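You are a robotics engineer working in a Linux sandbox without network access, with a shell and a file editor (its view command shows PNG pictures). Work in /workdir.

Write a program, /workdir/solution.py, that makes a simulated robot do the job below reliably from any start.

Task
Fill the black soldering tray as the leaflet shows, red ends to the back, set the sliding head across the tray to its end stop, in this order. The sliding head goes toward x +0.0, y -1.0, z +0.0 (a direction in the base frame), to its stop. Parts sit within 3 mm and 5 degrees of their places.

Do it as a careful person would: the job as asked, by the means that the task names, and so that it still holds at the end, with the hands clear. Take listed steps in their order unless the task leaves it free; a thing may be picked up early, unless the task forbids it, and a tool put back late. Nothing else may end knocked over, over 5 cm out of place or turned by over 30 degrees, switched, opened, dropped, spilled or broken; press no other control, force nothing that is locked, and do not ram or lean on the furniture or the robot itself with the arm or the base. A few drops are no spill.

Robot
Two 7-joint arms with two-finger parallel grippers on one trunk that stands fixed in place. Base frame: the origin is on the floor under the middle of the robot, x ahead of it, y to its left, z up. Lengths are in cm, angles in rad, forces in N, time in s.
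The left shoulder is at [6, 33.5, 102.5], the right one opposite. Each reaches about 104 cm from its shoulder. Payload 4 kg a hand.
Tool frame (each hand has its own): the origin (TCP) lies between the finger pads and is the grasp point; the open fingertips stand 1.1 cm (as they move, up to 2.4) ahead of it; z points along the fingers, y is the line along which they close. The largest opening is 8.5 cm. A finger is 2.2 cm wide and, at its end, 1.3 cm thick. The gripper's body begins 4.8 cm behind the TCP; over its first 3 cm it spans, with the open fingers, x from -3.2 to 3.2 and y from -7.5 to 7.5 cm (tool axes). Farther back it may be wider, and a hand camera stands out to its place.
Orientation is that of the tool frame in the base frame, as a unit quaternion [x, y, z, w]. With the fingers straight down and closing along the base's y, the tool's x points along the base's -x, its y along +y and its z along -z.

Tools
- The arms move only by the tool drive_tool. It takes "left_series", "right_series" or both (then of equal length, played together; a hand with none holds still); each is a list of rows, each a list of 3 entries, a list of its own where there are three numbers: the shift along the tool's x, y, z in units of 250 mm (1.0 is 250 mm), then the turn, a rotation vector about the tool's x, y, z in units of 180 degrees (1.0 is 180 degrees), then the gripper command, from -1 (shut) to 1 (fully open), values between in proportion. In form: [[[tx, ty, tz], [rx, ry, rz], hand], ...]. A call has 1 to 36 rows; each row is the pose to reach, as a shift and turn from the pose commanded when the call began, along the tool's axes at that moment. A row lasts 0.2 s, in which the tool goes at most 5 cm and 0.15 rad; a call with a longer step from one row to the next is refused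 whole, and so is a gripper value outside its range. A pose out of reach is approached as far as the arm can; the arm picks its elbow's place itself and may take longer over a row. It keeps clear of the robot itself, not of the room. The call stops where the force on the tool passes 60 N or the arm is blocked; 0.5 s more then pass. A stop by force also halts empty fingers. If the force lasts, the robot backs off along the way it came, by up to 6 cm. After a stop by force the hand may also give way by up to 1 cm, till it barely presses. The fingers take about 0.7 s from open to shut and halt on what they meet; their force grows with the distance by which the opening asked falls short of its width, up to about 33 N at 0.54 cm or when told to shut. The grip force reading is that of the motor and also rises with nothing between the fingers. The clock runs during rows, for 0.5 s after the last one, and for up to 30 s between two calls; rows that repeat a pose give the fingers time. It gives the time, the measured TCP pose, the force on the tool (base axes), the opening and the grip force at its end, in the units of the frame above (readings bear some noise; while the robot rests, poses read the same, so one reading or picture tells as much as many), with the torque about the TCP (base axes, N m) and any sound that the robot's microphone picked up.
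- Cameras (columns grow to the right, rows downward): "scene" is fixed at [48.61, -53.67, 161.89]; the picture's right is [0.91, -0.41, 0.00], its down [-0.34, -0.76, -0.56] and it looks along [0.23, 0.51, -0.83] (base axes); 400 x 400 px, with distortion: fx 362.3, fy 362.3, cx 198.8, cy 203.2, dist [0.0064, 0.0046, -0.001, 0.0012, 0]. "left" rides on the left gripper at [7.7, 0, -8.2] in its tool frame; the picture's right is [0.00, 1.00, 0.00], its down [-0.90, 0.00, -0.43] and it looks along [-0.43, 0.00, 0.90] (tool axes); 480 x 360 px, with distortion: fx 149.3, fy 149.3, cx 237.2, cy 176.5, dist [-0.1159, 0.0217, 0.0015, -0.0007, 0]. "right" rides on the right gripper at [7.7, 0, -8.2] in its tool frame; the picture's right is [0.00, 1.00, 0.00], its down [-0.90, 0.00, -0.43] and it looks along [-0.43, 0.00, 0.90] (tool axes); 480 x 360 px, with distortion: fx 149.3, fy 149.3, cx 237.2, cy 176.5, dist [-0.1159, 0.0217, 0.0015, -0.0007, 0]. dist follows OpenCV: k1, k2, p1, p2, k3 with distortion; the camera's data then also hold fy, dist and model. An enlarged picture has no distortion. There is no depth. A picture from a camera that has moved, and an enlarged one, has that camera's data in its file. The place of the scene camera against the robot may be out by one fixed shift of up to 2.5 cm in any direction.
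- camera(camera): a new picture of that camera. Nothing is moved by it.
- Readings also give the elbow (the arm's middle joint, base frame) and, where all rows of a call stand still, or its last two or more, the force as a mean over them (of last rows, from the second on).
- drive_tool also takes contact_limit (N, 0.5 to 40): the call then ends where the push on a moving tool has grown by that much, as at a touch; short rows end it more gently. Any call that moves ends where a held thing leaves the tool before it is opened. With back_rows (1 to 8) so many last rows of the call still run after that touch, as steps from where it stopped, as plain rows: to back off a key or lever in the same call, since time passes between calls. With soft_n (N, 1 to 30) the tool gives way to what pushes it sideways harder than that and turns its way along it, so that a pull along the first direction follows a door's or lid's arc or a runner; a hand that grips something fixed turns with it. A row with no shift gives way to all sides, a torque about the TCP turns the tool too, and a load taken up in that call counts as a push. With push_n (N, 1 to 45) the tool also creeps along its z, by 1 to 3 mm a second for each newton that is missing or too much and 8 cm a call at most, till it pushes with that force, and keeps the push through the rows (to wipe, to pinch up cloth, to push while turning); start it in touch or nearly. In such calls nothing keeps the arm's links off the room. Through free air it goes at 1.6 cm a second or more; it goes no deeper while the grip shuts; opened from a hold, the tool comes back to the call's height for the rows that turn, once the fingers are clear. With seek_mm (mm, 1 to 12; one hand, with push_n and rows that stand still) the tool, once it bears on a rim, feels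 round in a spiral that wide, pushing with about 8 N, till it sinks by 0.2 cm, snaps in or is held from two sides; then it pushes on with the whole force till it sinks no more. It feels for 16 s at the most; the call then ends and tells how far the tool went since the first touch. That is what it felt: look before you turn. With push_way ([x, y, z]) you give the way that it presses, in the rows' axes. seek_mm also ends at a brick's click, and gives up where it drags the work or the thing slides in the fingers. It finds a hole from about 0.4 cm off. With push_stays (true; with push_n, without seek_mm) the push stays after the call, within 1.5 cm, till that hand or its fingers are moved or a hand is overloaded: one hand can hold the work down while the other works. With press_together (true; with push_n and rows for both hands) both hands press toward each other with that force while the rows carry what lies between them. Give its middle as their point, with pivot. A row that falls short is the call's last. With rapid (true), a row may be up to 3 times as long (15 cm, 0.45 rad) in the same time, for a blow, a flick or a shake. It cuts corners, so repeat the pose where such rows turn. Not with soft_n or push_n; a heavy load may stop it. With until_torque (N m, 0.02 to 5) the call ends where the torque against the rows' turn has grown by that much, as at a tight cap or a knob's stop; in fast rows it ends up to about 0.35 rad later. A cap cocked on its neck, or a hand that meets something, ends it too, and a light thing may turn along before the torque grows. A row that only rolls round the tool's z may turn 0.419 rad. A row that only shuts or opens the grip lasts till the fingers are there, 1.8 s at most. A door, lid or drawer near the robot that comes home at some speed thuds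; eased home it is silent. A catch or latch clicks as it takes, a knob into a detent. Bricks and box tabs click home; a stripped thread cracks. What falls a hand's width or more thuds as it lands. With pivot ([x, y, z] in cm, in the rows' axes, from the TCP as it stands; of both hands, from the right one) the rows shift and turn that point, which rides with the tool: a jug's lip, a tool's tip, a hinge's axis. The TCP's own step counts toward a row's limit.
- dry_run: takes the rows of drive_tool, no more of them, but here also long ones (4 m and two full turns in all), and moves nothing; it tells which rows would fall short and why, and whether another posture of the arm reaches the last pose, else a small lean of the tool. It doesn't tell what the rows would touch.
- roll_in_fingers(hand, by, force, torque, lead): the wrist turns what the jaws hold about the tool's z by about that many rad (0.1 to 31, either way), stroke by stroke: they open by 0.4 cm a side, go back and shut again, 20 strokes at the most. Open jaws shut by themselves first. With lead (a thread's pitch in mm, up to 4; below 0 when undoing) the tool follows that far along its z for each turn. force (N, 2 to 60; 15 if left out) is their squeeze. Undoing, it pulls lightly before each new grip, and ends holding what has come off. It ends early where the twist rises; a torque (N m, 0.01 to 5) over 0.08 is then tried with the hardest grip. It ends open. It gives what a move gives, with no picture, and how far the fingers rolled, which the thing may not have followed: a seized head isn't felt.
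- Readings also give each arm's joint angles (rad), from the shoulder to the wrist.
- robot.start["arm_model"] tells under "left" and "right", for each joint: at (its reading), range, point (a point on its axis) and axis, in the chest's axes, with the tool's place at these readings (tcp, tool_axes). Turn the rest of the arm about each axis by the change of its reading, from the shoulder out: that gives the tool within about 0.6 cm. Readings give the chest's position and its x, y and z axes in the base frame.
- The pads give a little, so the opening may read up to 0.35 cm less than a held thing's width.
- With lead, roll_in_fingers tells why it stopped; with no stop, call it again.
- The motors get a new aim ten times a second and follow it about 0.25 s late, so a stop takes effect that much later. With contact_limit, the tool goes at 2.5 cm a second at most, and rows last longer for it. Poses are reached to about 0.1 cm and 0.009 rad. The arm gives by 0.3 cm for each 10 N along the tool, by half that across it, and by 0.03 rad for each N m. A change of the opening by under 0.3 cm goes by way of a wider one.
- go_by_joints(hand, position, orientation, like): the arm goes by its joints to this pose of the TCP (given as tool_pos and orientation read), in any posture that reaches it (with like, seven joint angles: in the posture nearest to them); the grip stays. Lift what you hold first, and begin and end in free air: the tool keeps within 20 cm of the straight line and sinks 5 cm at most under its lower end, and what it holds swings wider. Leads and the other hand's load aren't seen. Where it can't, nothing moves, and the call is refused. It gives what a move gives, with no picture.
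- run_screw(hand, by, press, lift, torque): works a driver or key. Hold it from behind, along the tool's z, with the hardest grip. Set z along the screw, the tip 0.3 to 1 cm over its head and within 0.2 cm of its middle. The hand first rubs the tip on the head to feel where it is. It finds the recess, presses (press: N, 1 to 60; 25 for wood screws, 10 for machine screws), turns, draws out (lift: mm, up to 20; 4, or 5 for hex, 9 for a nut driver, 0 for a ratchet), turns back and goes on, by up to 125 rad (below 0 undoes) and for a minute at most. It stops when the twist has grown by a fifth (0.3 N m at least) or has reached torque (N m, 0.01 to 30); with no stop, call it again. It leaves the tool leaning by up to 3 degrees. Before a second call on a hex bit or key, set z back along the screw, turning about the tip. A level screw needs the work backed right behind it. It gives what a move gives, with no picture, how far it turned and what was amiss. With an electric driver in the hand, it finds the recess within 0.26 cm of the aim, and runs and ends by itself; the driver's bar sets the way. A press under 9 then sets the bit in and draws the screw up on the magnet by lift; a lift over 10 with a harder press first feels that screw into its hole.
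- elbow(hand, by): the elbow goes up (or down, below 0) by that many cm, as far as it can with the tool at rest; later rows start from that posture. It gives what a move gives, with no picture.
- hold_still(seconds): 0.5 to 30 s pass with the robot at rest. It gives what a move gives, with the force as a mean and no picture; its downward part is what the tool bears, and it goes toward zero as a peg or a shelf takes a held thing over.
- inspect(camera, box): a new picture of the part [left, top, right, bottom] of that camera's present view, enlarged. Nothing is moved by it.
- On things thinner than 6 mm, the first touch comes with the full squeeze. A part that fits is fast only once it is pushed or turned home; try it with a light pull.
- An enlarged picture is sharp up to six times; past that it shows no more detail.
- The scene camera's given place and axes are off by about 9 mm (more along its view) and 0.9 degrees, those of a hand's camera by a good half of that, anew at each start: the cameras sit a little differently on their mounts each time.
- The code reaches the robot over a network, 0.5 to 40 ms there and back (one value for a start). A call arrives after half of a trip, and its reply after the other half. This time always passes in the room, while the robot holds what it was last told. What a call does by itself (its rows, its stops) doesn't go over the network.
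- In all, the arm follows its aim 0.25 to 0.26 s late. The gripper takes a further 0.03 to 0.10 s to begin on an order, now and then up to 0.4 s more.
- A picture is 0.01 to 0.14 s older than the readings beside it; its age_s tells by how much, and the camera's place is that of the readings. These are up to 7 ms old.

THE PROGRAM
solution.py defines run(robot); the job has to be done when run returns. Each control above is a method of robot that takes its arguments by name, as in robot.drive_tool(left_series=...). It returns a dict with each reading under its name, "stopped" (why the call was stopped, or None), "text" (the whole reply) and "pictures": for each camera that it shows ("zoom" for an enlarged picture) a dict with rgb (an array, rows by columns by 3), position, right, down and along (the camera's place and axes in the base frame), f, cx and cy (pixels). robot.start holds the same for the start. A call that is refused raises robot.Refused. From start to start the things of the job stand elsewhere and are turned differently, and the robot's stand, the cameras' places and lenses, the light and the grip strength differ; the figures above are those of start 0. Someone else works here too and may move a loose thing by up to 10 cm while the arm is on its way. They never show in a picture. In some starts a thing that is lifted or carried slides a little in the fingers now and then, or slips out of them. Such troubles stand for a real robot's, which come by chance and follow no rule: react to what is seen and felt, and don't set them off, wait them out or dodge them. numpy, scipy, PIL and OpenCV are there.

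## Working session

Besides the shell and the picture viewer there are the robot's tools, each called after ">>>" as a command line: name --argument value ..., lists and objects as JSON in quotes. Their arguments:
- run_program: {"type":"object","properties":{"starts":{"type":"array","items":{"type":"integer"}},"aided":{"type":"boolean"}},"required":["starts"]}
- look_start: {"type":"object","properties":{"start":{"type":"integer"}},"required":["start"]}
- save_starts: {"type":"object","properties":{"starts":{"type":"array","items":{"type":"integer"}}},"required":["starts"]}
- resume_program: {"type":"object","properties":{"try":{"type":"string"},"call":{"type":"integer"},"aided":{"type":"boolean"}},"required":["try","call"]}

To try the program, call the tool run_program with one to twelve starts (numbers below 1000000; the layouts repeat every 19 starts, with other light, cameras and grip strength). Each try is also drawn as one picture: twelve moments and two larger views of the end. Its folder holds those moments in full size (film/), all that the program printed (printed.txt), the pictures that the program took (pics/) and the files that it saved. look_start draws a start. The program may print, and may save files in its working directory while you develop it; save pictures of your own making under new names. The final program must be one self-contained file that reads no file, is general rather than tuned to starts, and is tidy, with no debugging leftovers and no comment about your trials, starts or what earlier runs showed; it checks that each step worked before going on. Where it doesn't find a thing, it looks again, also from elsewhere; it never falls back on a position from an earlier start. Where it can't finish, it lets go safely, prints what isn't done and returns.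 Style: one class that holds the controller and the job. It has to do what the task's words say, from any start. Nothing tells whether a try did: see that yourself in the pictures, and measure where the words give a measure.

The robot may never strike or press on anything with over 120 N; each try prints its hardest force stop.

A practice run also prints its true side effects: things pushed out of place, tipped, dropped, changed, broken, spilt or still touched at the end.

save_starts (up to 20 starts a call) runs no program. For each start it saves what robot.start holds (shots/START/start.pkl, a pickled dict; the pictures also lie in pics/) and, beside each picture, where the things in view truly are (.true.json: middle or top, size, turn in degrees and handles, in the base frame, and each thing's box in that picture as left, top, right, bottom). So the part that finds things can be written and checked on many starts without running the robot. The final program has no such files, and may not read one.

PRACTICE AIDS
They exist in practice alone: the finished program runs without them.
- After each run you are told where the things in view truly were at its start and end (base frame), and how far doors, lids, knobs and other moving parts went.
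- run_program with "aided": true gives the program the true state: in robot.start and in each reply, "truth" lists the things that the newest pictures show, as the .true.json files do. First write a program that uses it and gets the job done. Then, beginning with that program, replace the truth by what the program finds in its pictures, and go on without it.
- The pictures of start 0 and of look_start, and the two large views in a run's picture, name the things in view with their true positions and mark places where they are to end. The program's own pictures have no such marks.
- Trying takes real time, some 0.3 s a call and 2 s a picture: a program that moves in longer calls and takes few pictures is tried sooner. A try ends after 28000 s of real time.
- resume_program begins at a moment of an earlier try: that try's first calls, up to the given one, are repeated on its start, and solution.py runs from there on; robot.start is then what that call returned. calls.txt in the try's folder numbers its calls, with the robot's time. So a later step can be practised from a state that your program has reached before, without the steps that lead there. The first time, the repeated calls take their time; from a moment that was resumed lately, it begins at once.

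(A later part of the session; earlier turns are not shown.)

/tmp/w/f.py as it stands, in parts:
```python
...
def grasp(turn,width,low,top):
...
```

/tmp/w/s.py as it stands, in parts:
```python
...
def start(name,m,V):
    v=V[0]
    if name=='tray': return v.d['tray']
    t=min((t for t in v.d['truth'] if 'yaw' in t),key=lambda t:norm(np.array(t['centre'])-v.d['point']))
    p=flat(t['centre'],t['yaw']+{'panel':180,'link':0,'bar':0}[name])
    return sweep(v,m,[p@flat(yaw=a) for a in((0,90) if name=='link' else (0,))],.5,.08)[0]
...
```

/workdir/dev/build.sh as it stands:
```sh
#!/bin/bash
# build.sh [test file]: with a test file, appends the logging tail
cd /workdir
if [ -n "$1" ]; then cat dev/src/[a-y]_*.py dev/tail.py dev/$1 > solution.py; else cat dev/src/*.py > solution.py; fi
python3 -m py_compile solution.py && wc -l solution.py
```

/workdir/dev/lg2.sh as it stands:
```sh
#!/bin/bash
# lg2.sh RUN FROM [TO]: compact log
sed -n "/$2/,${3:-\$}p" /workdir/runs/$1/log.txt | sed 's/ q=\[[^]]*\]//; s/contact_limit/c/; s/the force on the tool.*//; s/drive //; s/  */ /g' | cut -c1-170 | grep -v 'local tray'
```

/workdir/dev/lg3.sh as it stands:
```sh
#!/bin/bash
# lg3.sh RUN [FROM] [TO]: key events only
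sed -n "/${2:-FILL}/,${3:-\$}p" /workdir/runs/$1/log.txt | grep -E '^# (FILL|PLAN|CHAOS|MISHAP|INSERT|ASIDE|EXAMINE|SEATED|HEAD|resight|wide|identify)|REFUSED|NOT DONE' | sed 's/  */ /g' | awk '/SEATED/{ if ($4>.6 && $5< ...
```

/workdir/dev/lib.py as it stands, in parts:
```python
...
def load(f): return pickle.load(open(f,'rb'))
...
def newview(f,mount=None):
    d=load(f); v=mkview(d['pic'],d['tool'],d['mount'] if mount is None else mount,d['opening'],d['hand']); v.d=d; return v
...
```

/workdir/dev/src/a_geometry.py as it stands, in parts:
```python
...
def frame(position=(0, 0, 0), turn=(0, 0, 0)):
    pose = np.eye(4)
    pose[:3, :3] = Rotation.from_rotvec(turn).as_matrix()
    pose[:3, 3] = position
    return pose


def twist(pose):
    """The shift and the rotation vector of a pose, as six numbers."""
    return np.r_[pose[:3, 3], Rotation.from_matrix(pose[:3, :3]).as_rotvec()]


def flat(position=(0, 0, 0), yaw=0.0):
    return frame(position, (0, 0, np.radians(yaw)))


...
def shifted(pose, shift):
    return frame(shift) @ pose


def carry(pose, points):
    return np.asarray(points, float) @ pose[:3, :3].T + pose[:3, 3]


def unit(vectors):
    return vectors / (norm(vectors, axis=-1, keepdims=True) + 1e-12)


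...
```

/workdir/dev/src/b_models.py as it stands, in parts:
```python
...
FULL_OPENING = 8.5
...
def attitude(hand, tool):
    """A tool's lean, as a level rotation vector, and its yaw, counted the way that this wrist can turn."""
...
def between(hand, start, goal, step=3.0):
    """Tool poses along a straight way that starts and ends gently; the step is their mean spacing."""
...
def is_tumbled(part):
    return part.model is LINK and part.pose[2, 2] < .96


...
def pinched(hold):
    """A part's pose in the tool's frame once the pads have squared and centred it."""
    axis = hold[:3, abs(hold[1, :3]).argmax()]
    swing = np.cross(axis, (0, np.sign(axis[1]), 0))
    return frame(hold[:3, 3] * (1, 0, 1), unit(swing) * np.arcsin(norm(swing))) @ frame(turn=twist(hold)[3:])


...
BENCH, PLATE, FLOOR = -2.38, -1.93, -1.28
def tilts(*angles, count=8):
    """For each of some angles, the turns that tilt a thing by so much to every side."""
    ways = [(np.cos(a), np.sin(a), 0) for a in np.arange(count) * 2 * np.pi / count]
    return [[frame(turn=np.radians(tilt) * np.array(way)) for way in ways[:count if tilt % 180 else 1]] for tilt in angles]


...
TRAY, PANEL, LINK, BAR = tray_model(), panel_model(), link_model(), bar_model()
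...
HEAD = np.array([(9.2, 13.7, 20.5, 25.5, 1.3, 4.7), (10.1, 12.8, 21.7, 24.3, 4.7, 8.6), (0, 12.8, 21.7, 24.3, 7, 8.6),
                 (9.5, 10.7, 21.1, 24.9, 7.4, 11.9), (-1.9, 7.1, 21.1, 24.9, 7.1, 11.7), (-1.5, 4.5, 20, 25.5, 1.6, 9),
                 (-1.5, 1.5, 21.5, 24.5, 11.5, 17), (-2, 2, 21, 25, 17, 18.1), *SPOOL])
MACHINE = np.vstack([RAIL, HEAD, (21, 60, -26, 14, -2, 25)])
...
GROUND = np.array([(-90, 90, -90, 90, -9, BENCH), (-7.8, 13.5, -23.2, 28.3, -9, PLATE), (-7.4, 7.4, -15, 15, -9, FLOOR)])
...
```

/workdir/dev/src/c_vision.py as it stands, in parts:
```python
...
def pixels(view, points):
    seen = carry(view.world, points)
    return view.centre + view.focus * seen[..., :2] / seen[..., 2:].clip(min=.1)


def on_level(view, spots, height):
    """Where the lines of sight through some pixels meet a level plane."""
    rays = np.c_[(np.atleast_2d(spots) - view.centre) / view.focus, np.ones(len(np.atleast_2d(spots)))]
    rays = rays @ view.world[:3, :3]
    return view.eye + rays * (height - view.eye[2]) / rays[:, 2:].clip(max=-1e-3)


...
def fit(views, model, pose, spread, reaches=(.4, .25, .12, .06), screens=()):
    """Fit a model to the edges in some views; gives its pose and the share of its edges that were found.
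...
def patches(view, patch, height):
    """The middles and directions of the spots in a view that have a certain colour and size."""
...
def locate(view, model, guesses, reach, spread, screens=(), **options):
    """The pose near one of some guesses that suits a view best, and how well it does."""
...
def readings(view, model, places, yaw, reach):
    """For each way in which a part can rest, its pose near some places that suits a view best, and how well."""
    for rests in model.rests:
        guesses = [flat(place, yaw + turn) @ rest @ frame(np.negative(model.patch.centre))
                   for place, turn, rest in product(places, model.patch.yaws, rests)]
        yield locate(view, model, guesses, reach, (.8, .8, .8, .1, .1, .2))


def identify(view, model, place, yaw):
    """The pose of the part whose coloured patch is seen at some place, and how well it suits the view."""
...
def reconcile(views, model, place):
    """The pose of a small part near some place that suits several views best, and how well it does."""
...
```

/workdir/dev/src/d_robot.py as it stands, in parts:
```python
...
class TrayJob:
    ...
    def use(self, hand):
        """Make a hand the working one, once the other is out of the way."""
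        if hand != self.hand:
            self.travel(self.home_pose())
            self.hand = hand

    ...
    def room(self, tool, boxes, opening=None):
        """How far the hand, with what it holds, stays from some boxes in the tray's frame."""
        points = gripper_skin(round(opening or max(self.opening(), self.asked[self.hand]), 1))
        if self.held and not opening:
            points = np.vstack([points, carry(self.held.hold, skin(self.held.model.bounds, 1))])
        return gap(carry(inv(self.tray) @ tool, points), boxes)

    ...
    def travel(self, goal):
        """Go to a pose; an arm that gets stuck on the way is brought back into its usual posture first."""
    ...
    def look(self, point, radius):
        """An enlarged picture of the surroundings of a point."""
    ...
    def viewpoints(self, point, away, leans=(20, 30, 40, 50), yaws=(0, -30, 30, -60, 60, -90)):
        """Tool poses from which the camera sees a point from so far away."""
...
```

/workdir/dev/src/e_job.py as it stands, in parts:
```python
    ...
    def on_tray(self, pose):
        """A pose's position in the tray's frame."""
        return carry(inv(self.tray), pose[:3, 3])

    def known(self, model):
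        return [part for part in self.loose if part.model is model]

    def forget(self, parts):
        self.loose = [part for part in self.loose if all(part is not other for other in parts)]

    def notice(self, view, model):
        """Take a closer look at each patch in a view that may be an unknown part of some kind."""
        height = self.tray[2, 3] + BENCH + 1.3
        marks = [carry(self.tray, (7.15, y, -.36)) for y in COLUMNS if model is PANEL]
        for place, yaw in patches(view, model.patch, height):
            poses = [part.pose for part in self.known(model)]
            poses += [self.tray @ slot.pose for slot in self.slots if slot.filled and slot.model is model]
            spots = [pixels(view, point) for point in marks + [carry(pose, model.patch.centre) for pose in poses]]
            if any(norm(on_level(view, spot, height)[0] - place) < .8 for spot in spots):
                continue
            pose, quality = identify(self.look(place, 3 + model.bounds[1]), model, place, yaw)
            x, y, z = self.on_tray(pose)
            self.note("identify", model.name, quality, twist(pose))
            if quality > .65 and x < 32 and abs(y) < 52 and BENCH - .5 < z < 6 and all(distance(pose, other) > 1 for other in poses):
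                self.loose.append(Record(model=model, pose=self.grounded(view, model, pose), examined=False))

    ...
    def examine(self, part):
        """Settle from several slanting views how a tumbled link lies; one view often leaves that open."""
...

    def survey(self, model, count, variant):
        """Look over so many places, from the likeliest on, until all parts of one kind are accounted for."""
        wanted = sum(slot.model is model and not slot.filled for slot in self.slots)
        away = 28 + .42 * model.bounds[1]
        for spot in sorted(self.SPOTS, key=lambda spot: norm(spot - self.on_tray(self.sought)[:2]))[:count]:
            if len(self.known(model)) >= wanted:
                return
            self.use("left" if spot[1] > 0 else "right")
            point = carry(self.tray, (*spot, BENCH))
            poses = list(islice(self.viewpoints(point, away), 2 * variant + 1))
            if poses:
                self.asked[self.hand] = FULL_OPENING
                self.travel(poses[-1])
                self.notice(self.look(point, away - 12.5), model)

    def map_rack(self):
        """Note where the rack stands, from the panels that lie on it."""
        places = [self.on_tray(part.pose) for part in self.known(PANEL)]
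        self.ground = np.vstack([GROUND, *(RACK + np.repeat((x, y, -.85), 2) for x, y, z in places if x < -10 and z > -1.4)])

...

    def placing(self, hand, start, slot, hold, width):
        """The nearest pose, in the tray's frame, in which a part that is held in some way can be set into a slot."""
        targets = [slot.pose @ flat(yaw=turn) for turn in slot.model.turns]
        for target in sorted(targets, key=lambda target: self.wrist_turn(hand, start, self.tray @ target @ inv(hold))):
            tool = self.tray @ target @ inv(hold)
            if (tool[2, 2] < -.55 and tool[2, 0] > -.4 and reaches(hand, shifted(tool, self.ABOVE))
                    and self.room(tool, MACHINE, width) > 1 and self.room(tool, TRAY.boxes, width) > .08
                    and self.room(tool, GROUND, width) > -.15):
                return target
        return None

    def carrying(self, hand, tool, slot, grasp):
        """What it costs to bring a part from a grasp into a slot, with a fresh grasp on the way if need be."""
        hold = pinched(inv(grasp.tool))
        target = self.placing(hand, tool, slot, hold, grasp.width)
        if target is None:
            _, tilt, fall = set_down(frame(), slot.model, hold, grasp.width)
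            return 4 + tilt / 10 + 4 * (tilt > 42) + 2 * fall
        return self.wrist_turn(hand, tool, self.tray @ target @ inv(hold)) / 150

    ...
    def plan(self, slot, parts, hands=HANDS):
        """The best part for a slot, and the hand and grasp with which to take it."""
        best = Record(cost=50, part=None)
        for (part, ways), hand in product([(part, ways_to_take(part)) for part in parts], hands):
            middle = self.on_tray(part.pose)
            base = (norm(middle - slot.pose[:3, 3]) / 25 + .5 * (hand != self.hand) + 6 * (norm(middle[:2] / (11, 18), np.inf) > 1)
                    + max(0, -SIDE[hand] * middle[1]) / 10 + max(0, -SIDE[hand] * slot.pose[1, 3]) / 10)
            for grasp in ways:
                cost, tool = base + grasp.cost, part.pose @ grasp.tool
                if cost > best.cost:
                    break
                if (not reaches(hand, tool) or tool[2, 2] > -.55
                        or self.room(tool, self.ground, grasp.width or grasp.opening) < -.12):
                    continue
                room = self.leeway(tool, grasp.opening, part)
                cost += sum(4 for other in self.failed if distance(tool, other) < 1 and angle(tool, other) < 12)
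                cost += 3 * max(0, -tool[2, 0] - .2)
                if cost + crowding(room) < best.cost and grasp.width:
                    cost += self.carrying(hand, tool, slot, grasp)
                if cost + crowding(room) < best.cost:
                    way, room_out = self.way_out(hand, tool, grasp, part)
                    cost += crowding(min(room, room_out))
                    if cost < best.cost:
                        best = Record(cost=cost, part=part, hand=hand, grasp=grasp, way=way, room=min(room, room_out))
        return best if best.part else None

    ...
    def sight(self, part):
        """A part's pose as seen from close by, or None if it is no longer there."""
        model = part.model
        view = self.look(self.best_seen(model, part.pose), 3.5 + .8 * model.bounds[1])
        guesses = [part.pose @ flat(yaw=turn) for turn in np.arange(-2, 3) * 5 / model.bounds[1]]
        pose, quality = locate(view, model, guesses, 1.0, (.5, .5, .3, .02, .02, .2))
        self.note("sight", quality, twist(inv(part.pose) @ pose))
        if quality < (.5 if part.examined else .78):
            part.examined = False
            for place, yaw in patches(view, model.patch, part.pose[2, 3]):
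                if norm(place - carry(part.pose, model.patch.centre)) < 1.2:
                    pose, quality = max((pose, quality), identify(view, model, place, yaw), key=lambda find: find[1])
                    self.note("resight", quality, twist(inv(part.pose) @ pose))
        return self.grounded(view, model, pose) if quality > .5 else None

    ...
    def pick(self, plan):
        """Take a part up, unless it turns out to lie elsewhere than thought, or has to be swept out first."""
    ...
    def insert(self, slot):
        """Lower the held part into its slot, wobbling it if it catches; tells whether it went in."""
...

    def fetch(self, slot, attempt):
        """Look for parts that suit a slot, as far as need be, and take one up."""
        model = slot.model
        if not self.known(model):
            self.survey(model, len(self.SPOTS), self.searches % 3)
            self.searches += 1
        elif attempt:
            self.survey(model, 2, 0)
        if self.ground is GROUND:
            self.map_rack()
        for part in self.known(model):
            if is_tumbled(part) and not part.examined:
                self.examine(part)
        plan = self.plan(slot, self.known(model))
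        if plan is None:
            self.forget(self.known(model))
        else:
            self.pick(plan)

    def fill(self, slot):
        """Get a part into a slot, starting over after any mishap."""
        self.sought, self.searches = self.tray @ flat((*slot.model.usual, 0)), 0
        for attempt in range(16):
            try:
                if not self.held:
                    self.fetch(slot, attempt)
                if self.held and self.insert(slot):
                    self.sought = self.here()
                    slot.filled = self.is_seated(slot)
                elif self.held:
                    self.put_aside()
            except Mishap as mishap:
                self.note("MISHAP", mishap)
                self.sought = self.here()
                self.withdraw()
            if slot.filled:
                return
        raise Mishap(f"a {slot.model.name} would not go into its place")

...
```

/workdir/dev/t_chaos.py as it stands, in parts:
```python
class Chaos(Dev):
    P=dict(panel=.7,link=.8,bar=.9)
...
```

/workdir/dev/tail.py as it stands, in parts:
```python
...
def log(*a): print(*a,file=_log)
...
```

```bash
cd /workdir; cat > /tmp/w/e5.py <<'EOF'
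import sys; sys.path.insert(0,'/tmp/w'); from ed import *
sub('e_job.py','''identify(self.look(place, 3 + model.bounds[1]), model, place, yaw)''','''identify(self.look(place, 3 + model.bounds[1] + .8 * model.patch.centre[0]), model, place, yaw)''')
between('e_job.py','    def survey(self, model','    def map_rack','''    def examine_all(self):
        for part in self.known(LINK):
            if is_tumbled(part) and not part.examined:
                self.examine(part)

    def missing(self, model):
        """How many parts of one kind are neither in their slots nor known to lie elsewhere."""
        return sum(slot.model is model and not slot.filled for slot in self.slots) - len(self.known(model))

    def survey(self, model, variant):
        """Look over the bench, from the likeliest place on, until all parts of one kind are accounted for."""
        away = 28 + .42 * model.bounds[1]
        for spot in sorted(self.SPOTS, key=lambda spot: norm(spot - self.on_tray(self.sought)[:2])):
            if self.missing(model) <= 0:
                return
            self.use("left" if spot[1] > 0 else "right")
            point = carry(self.tray, (*spot, BENCH))
            poses = list(islice(self.viewpoints(point, away), 2 * variant + 1))
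            if poses:
                self.asked[self.hand] = FULL_OPENING
                self.travel(poses[-1])
                self.notice(self.look(point, away - 12.5), model)
                self.examine_all()

''')
between('e_job.py','    def fetch(self, slot','    def fill(self','''    def fetch(self, slot):
        """Look for parts that suit a slot, as far as need be, and take one up; strays on the tray come first."""
        model = slot.model
        self.examine_all()
        if not self.known(model) or self.missing(model) > 0 and self.searches < 2:
            self.survey(model, self.searches % 3)
            self.searches += self.missing(model) > 0
        if self.ground is GROUND:
            self.map_rack()
        strays = [part for part in self.known(model) if norm(self.on_tray(part.pose)[:2] / (10.5, 18), np.inf) < 1]
        plan = self.plan(slot, strays) or self.plan(slot, self.known(model))
        if plan is None:
            self.forget(self.known(model))
            self.searches += 1
        else:
            self.pick(plan)

''')
sub('e_job.py','''        for attempt in range(16):
            try:
                if not self.held:
                    self.fetch(slot, attempt)''','''        for _ in range(20):
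            try:
                if not self.held:
                    self.fetch(slot)''')
sub('e_job.py','''            base = (norm(middle - slot.pose[:3, 3]) / 25 + .5 * (hand != self.hand) + 6 * (norm(middle[:2] / (11, 18), np.inf) > 1)
''','''            base = (norm(middle - slot.pose[:3, 3]) / 25 + .5 * (hand != self.hand)
''')
sub('e_job.py','best = Record(cost=50, part=None)','best = Record(cost=45, part=None)')
sub('e_job.py','def placing(self, hand, start, slot, hold, width):','def placing(self, hand, start, slot, hold, width, margin=1.0):')
sub('e_job.py','self.room(tool, MACHINE, width) > 1 and self.room(tool, TRAY','self.room(tool, MACHINE, width) > margin and self.room(tool, TRAY')
sub('e_job.py','target = self.placing(hand, tool, slot, hold, grasp.width)','target = self.placing(hand, tool, slot, hold, grasp.width, 2.5)')
sub('e_job.py','''        pose, quality = locate(view, model, guesses, 1.0, (.5, .5, .3, .02, .02, .2))
''','''        tilt = .02 if part.pose[2, 2] > .995 else .1
        pose, quality = locate(view, model, guesses, 1.0, (.5, .5, .3, tilt, tilt, .2))
''')
EOF
python3 /tmp/w/e5.py
cat > /tmp/w/k13.py <<'EOF'
exec(open('/workdir/dev/lib.py').read())
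class R: pass
st=load('/workdir/shots/0/start.pkl'); r=R(); r.start=st
j=TrayJob(r); j.tray=flat((70.5,-2,76.38)); j.note=lambda *a:None
for s in j.slots:
    if s.model is PANEL: P=flat((-15.5,s.pose[1,3]*2,-.9),180 if s.pose[1,3] in (3.1,-9.3) else 0)
    elif s.model is LINK: P=flat((2,34,BENCH+.7),10)
    else: P=flat((2,-30,BENCH+.6),3)
    p=Record(model=s.model,pose=j.tray@P,examined=False); j.loose=[p]; t=time.time()
    b=j.plan(s,[p]); tool=p.pose@b.grasp.tool
    print(s.model.name,s.pose[:2,3],b.hand,round(b.cost,1),np.degrees(attitude(b.hand,tool)).round(),j.placing(b.hand,tool,s,pinched(inv(b.grasp.tool)),b.grasp.width,2.5) is not None,round(time.time()-t,1))
    s.filled=True
v=newview('/workdir/runs/030_start6/v038.pkl')
print([ (t['centre'],t['yaw'],t['tilt']) for t in v.d['truth'] if 'solar' in t['name']])
for s in j.slots[3:]: s.filled=False
j.tray=v.d['tray']
P=frame((70.383,-13.901,75.993),(0.33,0.016,-0.509))
for P in (P,)+tuple(locate(v,PANEL,[shifted(P,(0,0,z))],.6,(.8,.8,.8,.1,.1,.2))[0] for z in (.6,)):
    print(twist(P),fit([v],PANEL,P,(.01,)*6,(.06,))[1])
    p=Record(model=PANEL,pose=P,examined=False); j.loose=[p]; b=j.plan(j.slots[3],[p])
    print(b.hand,b.cost,b.room,np.degrees(attitude(b.hand,P@b.grasp.tool)).round(),b.grasp.width,b.grasp.bite,twist(b.grasp.tool))
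EOF
python3 /tmp/w/k13.py
```

```text
panel [3.16 9.3 ] left 1.9 [ -0. -10.  -0.] True 0.2
panel [3.16 3.1 ] left 3.1 [   0.   10. -180.] True 0.9
panel [ 3.16 -3.1 ] right 2.4 [ -0. -10.   0.] True 1.0
panel [ 3.16 -9.3 ] right 3.6 [  0.  10. 180.] True 2.8
panel [-3.16 -9.3 ] right 3.4 [  0.  10. 180.] True 3.4
panel [-3.16 -3.1 ] right 2.1 [ -0. -10.   0.] True 0.4
panel [-3.16  3.1 ] left 2.8 [   0.   10. -180.] True 1.8
panel [-3.16  9.3 ] left 1.7 [ -0. -10.  -0.] True 0.1
link [0.  9.3] left 3.9 [  3. -15.  10.] True 1.7
link [0.  3.1] left 3.4 [  5. -30.  10.] True 0.9
link [ 0.  -3.1] left 4.0 [  5. -30.  10.] True 1.0
link [ 0.  -9.3] left 4.9 [  5. -30.  10.] True 1.0
bar [3.16 0.  ] right 4.2 [  1. -15.   3.] True 0.3
bar [-3.16  0.  ] right 3.9 [  1. -10.   3.] True 0.3
[([73.7, 1.1, 76.1], 180.0, 0), ([56.3, 15.1, 75.5], 180.0, 17), ([54.9, 10.5, 75.5], 0.0, 0), ([73.7, 7.2, 76.1], 180.0, 0), ([54.7, -2.9, 75.5], -2.0, 0), ([73.6, -5.1, 76.1], -180.0, 0), ([70.3, -13.9, 76.5], 157.0, 29), ([54.5, -23.0, 75.5], -1.0, 0)]
[ 70.383 -13.901  75.993   0.33    0.016  -0.509] 0.6727272727272727
right 21.80287757671704 -0.11358496168765342 [ 11. -17. -32.] 3.6 0.16956521739130442 [ 0.107  0.     2.392  3.115 -0.     0.41 ]
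[ 70.266 -13.961  76.834   0.511   0.092  -0.436] 1.0
right 18.94509862634419 -0.1442978312260479 [ 25. -11. -28.] 3.6 0.7185714285714285 [-0.3    0.     1.672  3.13  -0.     0.274]
```

```bash
cd /workdir; cat > /tmp/w/e6.py <<'EOF'
import sys; sys.path.insert(0,'/tmp/w'); from ed import *
between('c_vision.py','def identify(','def reconcile(','''def identify(view, model, place, yaw):
    """The pose of the part whose coloured patch is seen at some place, and how well it suits the view."""
    rises = (-1.2, 0, 1.2) if model.bounds[1] > 1 else (0,)
    places = [on_level(view, pixels(view, place), place[2] + rise)[0] for rise in rises]
    best = (None, -1)
    for reading in readings(view, model, places, yaw, .4):
        best = max(best, reading, key=lambda find: find[1])
        if best[1] > .82:
            return best
    return polish(view, model, *best) if best[1] > .45 else best


def polish(view, model, pose, quality):
    """Try a doubtful pose a little nearer, farther and otherwise tilted, for as long as that helps."""
    for _ in range(3):
        ray = unit(view.eye - pose[:3, 3])
        guesses = [shifted(pose, ray * nearer) @ tilt for nearer, tilt in product((0, -.6, .6), sum(tilts(0, 8), []))]
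        better, fitting = locate(view, model, guesses, .3, (.8, .8, .8, .15, .15, .2))
        if fitting < quality + .03:
            break
        pose, quality = better, fitting
    return pose, quality


''')
EOF
python3 /tmp/w/e6.py; cat > /tmp/w/k14.py <<'EOF'
exec(open('/workdir/dev/lib.py').read())
v=newview('/workdir/runs/030_start6/v038.pkl')
for place,yw in patches(v,PANEL.patch,75.2):
    t=time.time(); P,q=identify(v,PANEL,place,yw); print(place,yw,twist(P),q,time.time()-t)
for f in ('030_start3/v072','029_start7/v095','029_start7/v080'):
    v=newview(f'/workdir/runs/{f}.pkl')
    for place,yw in patches(v,LINK.patch,75.3):
        t=time.time(); P,q=identify(v,LINK,place,yw); print(f,place,twist(P),q,time.time()-t)
EOF
python3 /tmp/w/k14.py
```

```text
[ 77.922 -11.435  75.2  ] 89.86994934082031 [ 79.149 -11.334  75.481   1.083   0.009   2.943] 0.6 0.5042073726654053
[ 72.681 -15.175  75.2  ] 56.293399810791016 [ 70.266 -13.96   76.838   0.51    0.093  -0.436] 1.0 0.25922274589538574
029_start7/v095 [71.046 55.351 75.3  ] [70.759 54.936 75.398 -2.047 -1.474 -0.721] 0.875 2.213839292526245
```

```bash
cd /workdir; dev/build.sh t_chaos.py
```

```text
1420 solution.py
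```

>>> run_program --starts '[6,3]' --aided true

```text
start 6: the program ran to its end; ended at 1925 s after 650 calls; force stops 0; side effects: none; picture: runs/031_start6/film.png
truly, at the start (base frame, cm): red-ended solar panel middle [55.1, 23.9, 75.5], turned 179.0 degrees; red-ended solar panel middle [55.0, 17.2, 75.5], turned -179.0 degrees; red-ended solar panel middle [54.9, 10.5, 75.5], turned 0.0 degrees; red-ended solar panel middle [54.8, 3.8, 75.5], turned 178.0 degrees; red-ended solar panel middle [54.7, -2.9, 75.5], turned -2.0 degrees; red-ended solar panel middle [54.6, -9.6, 75.5], turned 179.0 degrees; red-ended solar panel middle [54.5, -16.3, 75.5], turned 177.0 degrees; red-ended solar panel middle [54.5, -23.0, 75.5], turned -1.0 degrees; copper link middle [61.0, 28.5, 74.7], turned 9.0 degrees; copper link middle [67.6, 34.0, 74.7], turned 6.0 degrees; copper link middle [71.9, 36.0, 74.7], turned 1.0 degrees; hold-down bar middle [73.8, -29.8, 74.6], turned 1.0 degrees; hold-down bar middle [67.7, -39.2, 74.6], turned -3.0 degrees; sliding head middle [76.1, 21.0, 85.6], slid to 0.0 (shut 0.0, open 41.0); long panel board middle [54.8, 0.4, 74.7], turned -91.0 degrees; red test lead middle [59.5, 47.8, 74.3]
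truly, at the end (base frame, cm): red-ended solar panel middle [73.6, 1.0, 76.1], turned 180.0 degrees; red-ended solar panel middle [67.4, 7.3, 76.1], turned 180.0 degrees; red-ended solar panel middle [67.4, 1.1, 76.1], turned -180.0 degrees; red-ended solar panel middle [73.6, 7.2, 76.1], turned -180.0 degrees; red-ended solar panel middle [67.4, -11.3, 76.1], turned -180.0 degrees; red-ended solar panel middle [73.7, -5.1, 76.1], turned -180.0 degrees; red-ended solar panel middle [73.7, -11.3, 76.1], turned -180.0 degrees; red-ended solar panel middle [67.3, -5.1, 76.1], turned -180.0 degrees; copper link middle [70.4, -5.1, 77.0], turned 90.0 degrees; copper link middle [70.5, 7.3, 77.0], turned 90.0 degrees; copper link middle [70.5, -11.3, 77.0], turned 90.0 degrees; copper link middle [70.5, 1.0, 77.0], turned -90.0 degrees; hold-down bar middle [73.7, -2.0, 76.9], turned 90.0 degrees; hold-down bar middle [67.4, -2.1, 76.9], turned -90.0 degrees; sliding head middle [76.1, -20.0, 85.6], slid to 41.0 (shut 0.0, open 41.0); new brush middle [62.5, -48.0, 76.3], turned -90.0 degrees
truly, parts that move: sliding head slides from 0 (shut) to 410 (open) mm: 0 at the start, 0 to 410 on the way, 410 at the end
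Done: the tray is filled and the head stands at its stop.

start 3: the program ran to its end; ended at 1422 s after 538 calls; force stops 0; side effects: none; picture: runs/031_start3/film.png
truly, at the start (base frame, cm): red-ended solar panel middle [54.2, 28.4, 75.5], turned -178.0 degrees; red-ended solar panel middle [54.4, 21.7, 75.5], turned -176.0 degrees; red-ended solar panel middle [54.7, 15.0, 75.5], turned 3.0 degrees; red-ended solar panel middle [54.9, 8.3, 75.5], turned -179.0 degrees; red-ended solar panel middle [55.2, 1.6, 75.5], turned 1.0 degrees; red-ended solar panel middle [55.4, -5.1, 75.5], turned -178.0 degrees; red-ended solar panel middle [55.6, -11.8, 75.5], turned -180.0 degrees; red-ended solar panel middle [55.9, -18.5, 75.5], turned 2.0 degrees; copper link middle [72.2, 36.9, 74.7], turned -15.0 degrees; copper link middle [63.2, 32.2, 74.7], turned -3.0 degrees; copper link middle [76.0, 31.1, 74.7], turned -32.0 degrees; copper link middle [81.2, 34.5, 74.7], turned -29.0 degrees; hold-down bar middle [74.5, -31.5, 74.6], turned -1.0 degrees; hold-down bar middle [70.3, -38.1, 74.6], turned -13.0 degrees; sliding head middle [76.1, 21.0, 85.6], slid to 0.0 (shut 0.0, open 41.0); long panel board middle [55.0, 5.0, 74.7], turned -88.0 degrees
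truly, at the end (base frame, cm): red-ended solar panel middle [67.3, -5.2, 76.1], turned -180.0 degrees; red-ended solar panel middle [67.3, -11.2, 76.1], turned -180.0 degrees; red-ended solar panel middle [67.4, 1.1, 76.1], turned -180.0 degrees; red-ended solar panel middle [73.7, 7.3, 76.1], turned 180.0 degrees; red-ended solar panel middle [67.4, 7.3, 76.1], turned 180.0 degrees; red-ended solar panel middle [73.7, 1.1, 76.1], turned -180.0 degrees; red-ended solar panel middle [73.6, -5.1, 76.1], turned -180.0 degrees; red-ended solar panel middle [73.6, -11.3, 76.1], turned 180.0 degrees; copper link middle [70.5, 1.1, 77.0], turned -90.0 degrees; copper link middle [70.5, -5.2, 77.0], turned 88.0 degrees; copper link middle [70.5, -11.3, 77.0], turned 89.0 degrees; copper link middle [70.6, 7.4, 77.0], turned -90.0 degrees; hold-down bar middle [73.6, -2.0, 76.9], turned 90.0 degrees; hold-down bar middle [67.3, -2.1, 76.9], turned -90.0 degrees; sliding head middle [76.1, -20.0, 85.6], slid to 41.0 (shut 0.0, open 41.0); red test lead middle [59.5, 47.8, 74.3]
truly, parts that move: sliding head slides from 0 (shut) to 410 (open) mm: 0 at the start, 0 to 410 on the way, 410 at the end
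Done: the tray is filled and the head stands at its stop.
```

```bash
cd /workdir; W=110 dev/lg3.sh 031_start6 | grep -v -E 'identify (panel|link|bar) (1.0|0.[0-59])' | sed 's/room/r/; s/cost/c/' | awk '/^PLAN/{print $1,$2,$3,$4,$5,$6,$7,$8,$9,$10,$11,$12,$13,$14,$15,$16,$17;next}{print}'
```

```text
FILL 0 panel call 25 t 73.3
PLAN left panel [54.873 3.771 75.439] c 2.392 r 0.9 att [ -0. -11. -2.] 3.6 4.8
FILL 1 panel call 54 t 111.5
PLAN left panel [55.02 17.167 75.337] c 2.107 r 0.9 att [ 0. -9. 2.] 3.6 4.8
CHAOS drop panel 2 10
MISHAP a part slipped out of the fingers
PLAN left panel [55.093 23.864 75.326] c 2.291 r 0.9 att [ -0. -10. -1.] 3.6 4.8
FILL 2 panel call 79 t 153.2
PLAN right panel [54.73 -9.631 75.436] c 2.399 r 0.9 att [ -0. -10. -0.] 3.6 4.8
FILL 3 panel call 93 t 182.2
PLAN right panel [ 54.617 -16.375 75.66 ] c 1.925 r 0.9 att [ -0. -10. -3.]
CHAOS drop panel 5 8
MISHAP a part slipped out of the fingers
PLAN right panel [ 70.189 -14.248 76.655] c 16.281 r 0.19 att [16. -7. 68.] 5.8 7.0
MISHAP a panel could not be gripped
PLAN right panel [ 70.263 -13.94 76.294] c 22.857 r 0.117 att [ 1. 0. 69.] 5.8
MISHAP a part slipped out of the fingers
PLAN right panel [ 69.22 -13.799 76.278] c 16.993 r 0.341 att [-5. 3. 61.] 5.8 7.0
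ASIDE [ 54.494 -16.146 76.137] tilt 19.956 att [-30. 2. 87.]
PLAN right panel [ 54.569 -16.18 75.448] c 1.919 r 0.9 att [ -0. -10. -2.] 3.6
FILL 4 panel call 160 t 337.6
PLAN right panel [54.796 -2.93 75.452] c 2.906 r 0.9 att [ 0. 10. 178.] 3.6 4.8
CHAOS drop panel 3 4
MISHAP a part slipped out of the fingers
identify panel 0.873 [ 67.367 -11.435 76.157 -0.012 -0.01 -0.007]
PLAN right panel [ 67.367 -11.435 76.157] c 15.927 r -0.075 att [ -1. 4. 180.] 3.6
MISHAP a panel could not be gripped
PLAN right panel [ 67.174 -11.405 76.094] c 16.996 r 0.069 att [ -0. 15. 180.] 3.6
ASIDE [54.586 -9.613 75.549] tilt 0.102 att [ -0. 15. 179.]
PLAN right panel [54.493 -9.596 75.421] c 1.638 r 0.9 att [ 1. 11. 180.] 3.6 4.8
FILL 5 panel call 210 t 520.5
PLAN right panel [ 54.524 -23.052 75.691] c 3.194 r 0.9 att [ 1. 10. 179.] 3.6
CHAOS drop panel 2 36
MISHAP a part slipped out of the fingers
PLAN right panel [ 54.687 -22.813 75.597] c 3.167 r 0.9 att [ 0. 10. 177.] 3.6
FILL 6 panel call 238 t 618.2
PLAN left panel [54.947 10.444 75.485] c 7.534 r 0.9 att [-11. -1. -90.] 5.8 7.0 [-0.034
ASIDE [54.716 3.726 76.199] tilt 0.3 att [-10. 0. -92.]
CHAOS drop panel 3 4
MISHAP a part slipped out of the fingers
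PLAN left panel [55.048 3.104 75.371] c 2.899 r 0.9 att [ 2. 10. -193.] 3.6 4.8
FILL 7 panel call 266 t 699.4
PLAN left panel [57.76 14.918 74.991] c 3.613 r 0.9 att [ 2. -3. 4.] 3.6 4.8
INSERT panel wobble 0.0 left 0.264
FILL 8 link call 290 t 726.2
identify link 0.873 [60.882 28.259 74.511 -0.012 -0.02 -2.979]
PLAN left link [60.899 28.269 74.564] c 3.695 r 0.9 att [ -2. 15. -171.] 0.84 2.0
CHAOS drop link 16 27
MISHAP a part slipped out of the fingers
EXAMINE 0.975 3 [60.803 16.985 74.778] tilt 113.514
PLAN left link [67.556 33.778 74.579] c 3.858 r 0.9 att [ -2. 15. -174.] 0.84 2.0
FILL 9 link call 329 t 849.7
PLAN left link [71.855 35.786 74.666] c 3.533 r 0.9 att [ 1. -30. 1.] 0.84 2.0
CHAOS drop link 28 36
MISHAP a part slipped out of the fingers
EXAMINE 0.958 3 [61.63 14.711 74.497] tilt 179.745
PLAN left link [61.63 14.711 74.497] c 28.688 r 0.433 att [-15. -1. 93.] 0.84 2.0 [0.
MISHAP a link could not be gripped
EXAMINE 0.893 3 [62.023 14.576 74.501] tilt 178.154
PLAN left link [62.023 14.576 74.501] c 28.738 r 0.883 att [-14. -6. -65.] 0.84 2.5 [-0.464
MISHAP a link could not be gripped
EXAMINE 0.892 3 [62.012 14.542 74.794] tilt 179.754
PLAN left link [62.012 14.542 74.794] c 27.233 r 0.9 att [ 9. 4. -64.] 0.84 2.5
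MISHAP a link could not be gripped
EXAMINE 0.947 3 [61.984 14.52 74.582] tilt 179.028
PLAN left link [61.984 14.52 74.582] c 29.533 r 0.733 att [-27. -13. -63.] 0.84 2.5 [-0.944
MISHAP a link could not be gripped
EXAMINE 0.955 3 [61.908 14.625 74.752] tilt 179.295
PLAN left link [61.908 14.625 74.752] c 28.06 r 0.717 att [ 22. 12. -61.] 0.84 2.3
MISHAP a link could not be gripped
identify link 0.891 [70.147 7.39 76.388 -1.859 -1.871 0.609]
EXAMINE 0.98 3 [61.754 14.515 74.947] tilt 179.138
PLAN left link [61.754 14.515 74.947] c 27.581 r 0.744 att [ -0. 0. -73.] 0.84 2.3
MISHAP a link could not be gripped
EXAMINE 0.974 3 [61.657 14.463 74.881] tilt 179.209
PLAN left link [61.657 14.463 74.881] c 28.049 r 0.538 att [ 19. 6. -73.] 0.84 2.0
MISHAP a link could not be gripped
EXAMINE 0.987 3 [61.763 14.448 74.928] tilt 179.283
PLAN left link [61.763 14.448 74.928] c 29.501 r 0.65 att [ 13. -6. -72.] 0.84 1.8
MISHAP a link could not be gripped
EXAMINE 0.95 3 [59.735 14.999 75.01 ] tilt 110.379
PLAN left link [77.836 36.122 74.651] c 4.138 r 0.9 att [ 17. -18. 44.] 0.84 2.0
wide hold 0.795 [ 0.12 0.002 -0.038 -0. -0.183 -0. ]
FILL 10 link call 494 t 1461.5
PLAN left link [60.803 16.985 74.778] c 19.629 r 0.562 att [ 21. -21. -135.] 1.4 3.0
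PLAN left link [60.525 17.122 74.719] c 21.861 r 0.266 att [ 18. -24. -143.] 1.4 3.0
ASIDE [64.517 32.082 75.206] tilt 31.653 att [-50. -0. -90.]
CHAOS drop link 23 26
MISHAP a part slipped out of the fingers
EXAMINE 0.869 3 [67.425 35.532 74.828] tilt 88.705
PLAN left link [67.425 35.532 74.828] c 12.807 r 0.9 att [ 4. 2. -63.] 0.84 2.0
ASIDE [69.517 32.088 74.852] tilt 33.724 att [-43. -25. -60.]
PLAN left link [69.223 32.448 74.616] c 3.551 r 0.9 att [-26. -15. -60.] 0.84 2.0 [0.
FILL 11 link call 540 t 1665.0
PLAN left link [59.735 14.999 75.01 ] c 14.68 r 0.9 att [ 13. 15. -39.] 1.4
ASIDE [64.517 32.082 75.07 ] tilt 40.365 att [-25. -43. -30.]
PLAN left link [63.815 32.541 74.495] c 4.437 r 0.9 att [ -26. 15. -120.] 0.84 2.0
wide hold 0.944 [-0.095 -0.014 -0.018 0.001 0.099 -0.001]
SEATED link 0.586 0.11 [-0.03 -0.035 0.066 -0.006 0.004 0.033]
SEATED link 0.592 0.091 [ 0.033 0.039 0.03 -0.033 -0.01 -0.007]
FILL 12 bar call 575 t 1756.9
identify bar 0.829 [ 73.663 -29.688 74.509 0.034 -0.062 0.012]
PLAN right bar [ 73.665 -29.685 74.488] c 3.672 r 0.9 att [ 0. -15. 1.] 1.39
CHAOS drop bar 5 28
MISHAP a part slipped out of the fingers
PLAN right bar [ 71.434 -29.334 74.466] c 3.647 r 0.9 att [ 1. -15. 3.] 1.39
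INSERT bar wobble 0.1 left -0.0
FILL 13 bar call 606 t 1814.3
PLAN right bar [ 67.775 -39.209 74.528] c 3.697 r 0.9 att [ 1. 10. 177.] 1.39
CHAOS drop bar 24 25
MISHAP a part slipped out of the fingers
identify bar 0.755 [67.38 -1.625 76.216 0.03 0.012 1.569]
PLAN right bar [67.38 -1.625 76.216] c 7.754 r 0.28 att [31. 1. 89.] 1.39 2.6 [
INSERT bar wobble 0.1 left -0.009
HEAD 701 21.352 24.775
HEAD 613 -19.924 -16.533
```

```bash
cd /workdir; cat > dev/lg3.sh <<'EOF'
#!/bin/bash
# lg3.sh RUN [FROM] [TO]: key events only; plain slots are left out
sed -n "/${2:-FILL}/,${3:-\$}p" /workdir/runs/$1/log.txt | grep -E '^# (FILL|PLAN|CHAOS|MISHAP|INSERT|ASIDE|EXAMINE|SEATED|HEAD|resight|wide)|REFUSED|NOT DONE' | python3 -c "
import sys,re
blocks=[[]]
for l in sys.stdin:
    l=re.sub(r'\s+',' ',l.strip('# \n')).replace('[ ','['); w=l.split()
    if w[0]=='SEATED' and float(w[2])>.6 and float(w[3])<.3: continue
    if w[0]=='INSERT' and float(w[5])<.2 and (float(w[3])==0 or w[1]=='bar'): continue
    if w[0]=='wide' and float(w[2])>.75: continue
    l=re.sub(r'(\d\.\d)\d+',r'\1',l) if w[0] in('PLAN','ASIDE','EXAMINE') else re.sub(r'(\d\.\d\d)\d+',r'\1',l)
    if w[0]=='PLAN': l=l[:l.rindex('[')]
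    if w[0] in('FILL','HEAD') : blocks.append([])
    blocks[-1].append(l)
for b in blocks:
    if len(b)>2 or any('NOT' in x or 'MISHAP' in x for x in b): print('\n  '.join(b))
"
EOF
dev/lg3.sh 031_start3; grep -h "SEATED link" runs/029*/log.txt runs/031*/log.txt runs/028*/log.txt | awk '{printf "%s/%s ", $4,$5}'
```

```text
FILL 0 panel call 27 t 75.1
  PLAN left panel [54.9 8.2 75.4] cost 1.8 room 0.9 att [0. -10. 1.] 3.6 4.8 
  CHAOS drop panel 2 8
  MISHAP a part slipped out of the fingers
  PLAN left panel [58.5 8.0 75.2 ] cost 1.7 room 0.9 att [-3. 5. 0.] 3.6 4.8 
  INSERT panel wobble 0.0 left 0.55
  INSERT panel wobble 0.1 left 0.01
FILL 4 panel call 117 t 235.6
  PLAN right panel [55.1 1.5 75.4 ] cost 3.3 room 0.9 att [1. -9. 1.] 3.6 4.8 
  CHAOS drop panel 10 36
  MISHAP a part slipped out of the fingers
  PLAN left panel [54.4 21.6 75.4] cost 3.4 room 0.9 att [1. -10. 4.] 3.6 4.8 
FILL 8 link call 195 t 395.8
  PLAN left link [76.0 30.8 74.8] cost 3.5 room 0.9 att [-8. -13. -32.] 0.8 2.0 
  CHAOS drop link 7 26
  MISHAP a part slipped out of the fingers
  EXAMINE 0.9 3 [62.8 29.6 74.8] tilt 113.0
  PLAN left link [81.1 34.3 74.7] cost 3.8 room 0.9 att [-7. -13. -29.] 0.8 2.0 
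FILL 9 link call 232 t 493.6
  PLAN left link [72.2 36.7 74.8 ] cost 3.4 room 0.9 att [-8. -29. -15.] 0.8 2.0 
  CHAOS drop link 24 33
  MISHAP a part slipped out of the fingers
  EXAMINE 0.9 3 [60.6 5.7 74.7] tilt 90.1
  PLAN left link [60.6 5.7 74.7] cost 12.8 room 0.7 att [11. -10. -133.] 0.8 2.0 
  ASIDE [69.5 31.9 75.0] tilt 24.7 att [-50. 0. -90.]
  PLAN left link [69.5 32.2 74.7] cost 2.8 room 0.9 att [-30. 1. -93.] 0.8 2.0 
  ASIDE [69.5 31.9 74.7] tilt 0.0 att [-35. 0. -90.]
  PLAN left link [69.6 31.8 74.7] cost 2.7 room 0.9 att [-30. -0. -90.] 0.8 2.0 
  ASIDE [69.5 31.9 74.7] tilt 0.0 att [-34. 0. -90.]
  PLAN left link [69.5 31.8 74.7] cost 2.7 room 0.9 att [-30. 0. -90.] 0.8 2.0 
  ASIDE [69.5 31.9 74.7] tilt 0.0 att [-35. -0. -90.]
  PLAN left link [69.5 31.9 74.7] cost 2.7 room 0.9 att [-30. -0. -90.] 0.8 2.0 
  ASIDE [69.5 31.9 74.7] tilt 0.0 att [-35. 0. -90.]
  PLAN left link [69.6 31.8 74.7] cost 2.7 room 0.9 att [-30. 0. -90.] 0.8 2.0 
  wide hold 0.69 [0.05 0.01 -0.67 0. 0.09 -0.00]
FILL 10 link call 344 t 856.2
  PLAN left link [63.2 32.0 74.7] cost 7.3 room 0.9 att [30. -1. 87.] 1.4 2.6 
  ASIDE [64.5 35.9 74.7] tilt 0.0 att [26. -15. 60.]
  MISHAP a part slipped out of the fingers
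  EXAMINE 0.9 3 [63.3 33.4 74.7] tilt 113.2
  PLAN left link [63.3 33.4 74.7] cost 14.9 room 0.9 att [22. -11. -117.] 1.4 2.6 
  ASIDE [64.5 35.9 75.3] tilt 38.2 att [-50. 0. -90.]
  CHAOS drop link 8 20
  MISHAP a part slipped out of the fingers
  EXAMINE 0.9 3 [66.0 32.0 74.8] tilt 114.5
  PLAN left link [66.0 32.0 74.8] cost 14.9 room 0.9 att [13. -21. -149.] 1.4 2.6 
  ASIDE [69.5 31.9 75.3] tilt 39.5 att [-50. 0. -90.]
  PLAN left link [69.6 32.6 74.7 ] cost 3.9 room 0.9 att [-0. -30. -1.] 0.8 2.0 
FILL 11 link call 407 t 1074.7
  PLAN left link [62.8 29.6 74.8] cost 20.2 room 0.7 att [45. 5. -83.] 1.4 3.0 
  PLAN left link [62.7 29.8 74.5] cost 21.4 room 0.9 att [-8. -5. -58.] 1.4 2.6 
  ASIDE [64.5 31.9 75.1] tilt 72.9 att [43. -25. 60.]
  CHAOS drop link 30 36
  MISHAP a part slipped out of the fingers
  EXAMINE 0.9 3 [60.0 37.5 74.8] tilt 87.4
  PLAN left link [60.0 37.5 74.8] cost 13.4 room 0.9 att [4. 14. -17.] 0.8 2.0 
  ASIDE [64.5 35.9 74.9] tilt 22.4 att [-25. -43. -30.]
  PLAN left link [64.3 36.0 74.7] cost 4.7 room 0.9 att [-15. -26. -30.] 0.8 2.0 
FILL 12 bar call 462 t 1245.5
  PLAN right bar [74.3 -31.5 74.6] cost 3.7 room 0.9 att [-0. -15. -1.] 1.3 2.6 
  CHAOS drop bar 24 28
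  MISHAP a part slipped out of the fingers
  PLAN right bar [72.7 -6.9 76.8] cost 13.4 room 0.0 att [14. -2. 88.] 1.3 2.6 
FILL 13 bar call 493 t 1311.0
  PLAN right bar [70.2 -38.0 74.6] cost 3.5 room 0.9 att [2. 10. 167.] 1.3 2.6 
  CHAOS drop bar 5 23
  MISHAP a part slipped out of the fingers
  PLAN right bar [69.4 -32.4 74.6] cost 3.2 room 0.9 att [5. 9. 151.] 1.3 2.6 
0.703/0.083 0.821/0.114 0.866/0.108 0.746/0.118 0.756/0.091 0.75/0.114 0.817/0.111 0.827/0.125 0.521/0.123 0.823/0.121 0.586/0.11 0.806/0.121 0.652/0.108 0.805/0.124 0.783/0.097 0.742/0.105 0.791/0.105 0.902/0.121 0.757/0.118 0.789/0.149 0.815/0.109 0.641/0.053 0.653/0.098 0.671/0.086 0.586/0.11 0.742/0.088 0.805/0.09 0.721/0.11 0.592/0.091 0.758/0.121 0.747/0.114 0.947/0.067 0.829/0.084 0.8/0.071 0.9/0.079 0.835/0.053 0.9/0.075 0.915/0.021 0.807/0.174 0.803/0.077 0.826/0.022 0.812/0.057 0.891/0.096 0.795/0.076 0.941/0.057 0.901/0.042 0.79/0.061 
```

```bash
cd /workdir; dev/lg2.sh 031_start3 'ASIDE \[69.5.*tilt 24' | sed -n '1,42p' | cut -c1-150; grep calib runs/031_start3/log.txt
```

```text
# ASIDE [69.587 31.956 75.011] tilt 24.743 att [-50. 0. -90.]
 [257] t=584.1 l n=24 p=[69.71, 33.67, 81.26] F=[0.0, 0.5, -0.1] w=0.87 g=38.6 
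 [258] t=589.1 l n=27 p=[69.49, 33.43, 77.04] F=[0.2, 0.1, 0.7] w=0.87 g=38.4 {'c': 3, 'soft_n': 30} stopped in row 23 (left hand): 
 [259] t=590.0 l n=1 p=[69.49, 33.43, 77.03] F=[-0.5, 0.1, 0.3] w=2.4 g=0.0 
 [260] t=592.1 l n=8 p=[69.5, 33.58, 80.95] F=[0.8, 0.2, -0.5] w=2.4 g=0.0 {'c': 12, 'soft_n': 30} 
 [261] t=598.8 l n=30 p=[65.47, 32.97, 92.06] F=[-0.6, -0.2, -0.6] w=8.52 g=0.0 
 [262] look 86 survey left [70.6 33. 74.1] r=15.8
 [263] look 87 notice left [69.6 32.3 75.4] r=3.7
# identify link 0.985 [69.547 32.268 74.675 -0.004 -0.004 1.524]
# PLAN left link [69.549 32.27 74.756] cost 2.806 room 0.9 att [-30. 1. -93.] 0.84 2.0 [0. 0. 4.2]
 [264] t=611.4 l n=1 p=[65.46, 32.97, 92.05] F=[1.2, -0.3, -0.1] w=1.98 g=0.0 
 [265] t=617.4 l n=27 p=[69.52, 33.07, 81.21] F=[0.2, 0.3, -1.1] w=1.98 g=0.1 
 [266] look 88 sight left [69.5 32.3 74.8] r=4.1
 truth link [69.5, 32.3, 74.7] -93.0 0
# sight 0.851 [-0.094 0.065 -0.003 -0.004 -0.005 -0.002]
# room now 3.0 stretch 65.973
 [267] t=621.6 l n=18 p=[69.58, 32.84, 77.15] F=[-0.5, 0.1, -0.1] w=1.98 g=0.1 {'c': 4, 'soft_n': 30} 
# approach left 0.022
 [268] t=622.7 l n=1 p=[69.58, 32.83, 77.15] F=[0.3, 0.7, -0.7] w=0.84 g=39.1 
 [269] t=625.1 l n=9 p=[69.5, 32.88, 81.21] F=[-0.4, 0.7, -0.3] w=0.84 g=38.7 {'c': 12, 'soft_n': 30} 
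 [270] t=631.1 l n=17 p=[70.39, 1.96, 83.41] F=[0.3, 0.1, 0.1] w=0.84 g=39.1 
 [271] t=632.0 l n=2 p=[70.38, 1.93, 82.44] F=[-0.1, 0.6, 0.1] w=0.84 g=38.5 {'c': 4, 'soft_n': 30} 
 [272] look 89 look_at_slot left [70.5 1.1 79.4] r=4.4
 truth link [70.4, 1.1, 80.2] -90.0 0
# hold 0.833 [ 0.073 0.034 -0.016 -0. -0.079 -0.001] [-0.59 0.034 2.286]
# ASIDE [69.587 31.956 74.783] tilt 0.0 att [-35. 0. -90.]
 [273] t=638.0 l n=17 p=[69.46, 32.84, 81.05] F=[-0.4, 0.8, -0.1] w=0.84 g=38.8 
 [274] t=643.0 l n=27 p=[69.52, 32.7, 77.0] F=[-0.6, 0.4, 1.1] w=0.84 g=38.7 {'c': 3, 'soft_n': 30} stopped in row 23 (left hand): 
 [275] t=644.1 l n=1 p=[69.52, 32.69, 76.99] F=[0.0, -0.6, -0.1] w=2.42 g=0.1 
 [276] t=646.2 l n=8 p=[69.69, 32.82, 80.97] F=[0.0, 0.1, -0.6] w=2.42 g=0.1 {'c': 12, 'soft_n': 30} 
 [277] t=652.2 l n=27 p=[65.51, 32.96, 91.94] F=[-0.4, -0.1, 0.9] w=8.52 g=0.1 
 [278] look 90 survey left [70.6 33. 74.1] r=15.8
 [279] look 91 notice left [69.6 31.9 75.4] r=3.7
# identify link 0.909 [69.603 31.894 74.674 -0.004 -0. 1.574]
# PLAN left link [69.605 31.897 74.756] cost 2.777 room 0.9 att [-30. -0. -90.] 0.84 2.0 [0. 0. 4.2]
 [280] t=665.1 l n=1 p=[65.5, 32.96, 91.93] F=[0.2, -0.4, 0.4] w=1.97 g=0.0 
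 [281] t=670.9 l n=26 p=[69.52, 32.65, 81.14] F=[-0.3, -0.4, 0.3] w=1.97 g=0.1 
 [282] look 92 sight left [69.6 31.9 74.8] r=4.1
 truth link [69.6, 31.9, 74.7] -90.0 0
# sight 0.836 [-0.058 0.086 -0.01 -0.008 -0.003 -0.007]
# room now 3.0 stretch 65.232
 [283] t=675.2 l n=18 p=[69.64, 32.66, 76.96] F=[-0.1, -0.1, -0.3] w=1.97 g=0.0 {'c': 4, 'soft_n': 30} 
  [10] look 4 calibrate right [70.3 -2.3 76.1] r=15.0
  [12] look 5 calibrate right [70.3 -2.3 76.1] r=15.0
  [14] look 6 calibrate right [70.3 -2.3 76.1] r=15.0
  [16] look 7 calibrate right [70.3 -2.3 76.1] r=15.0
# calib right [ 0.099  0.036 -0.008  0.003 -0.007  0.004 70.421 -1.969 76.378  0.028] [0.026 0.029 0.03  0.014 0.038 0.094] 4 [-0.01   0.039 -0.003  0.006]
  [21] look 9 calibrate left [70.4 -2.  76.4] r=15.0
  [23] look 10 calibrate left [70.4 -2.  76.4] r=15.0
  [25] look 11 calibrate left [70.4 -2.  76.4] r=15.0
  [27] look 12 calibrate left [70.4 -2.  76.4] r=15.0
# calib left [-0.128 -0.02   0.009 -0.002  0.01  -0.002 70.509 -2.046 76.463 -0.131] [0.023 0.033 0.035 0.039 0.049 0.052] 4 [-0.015 -0.008 -0.002 -0.002]
```

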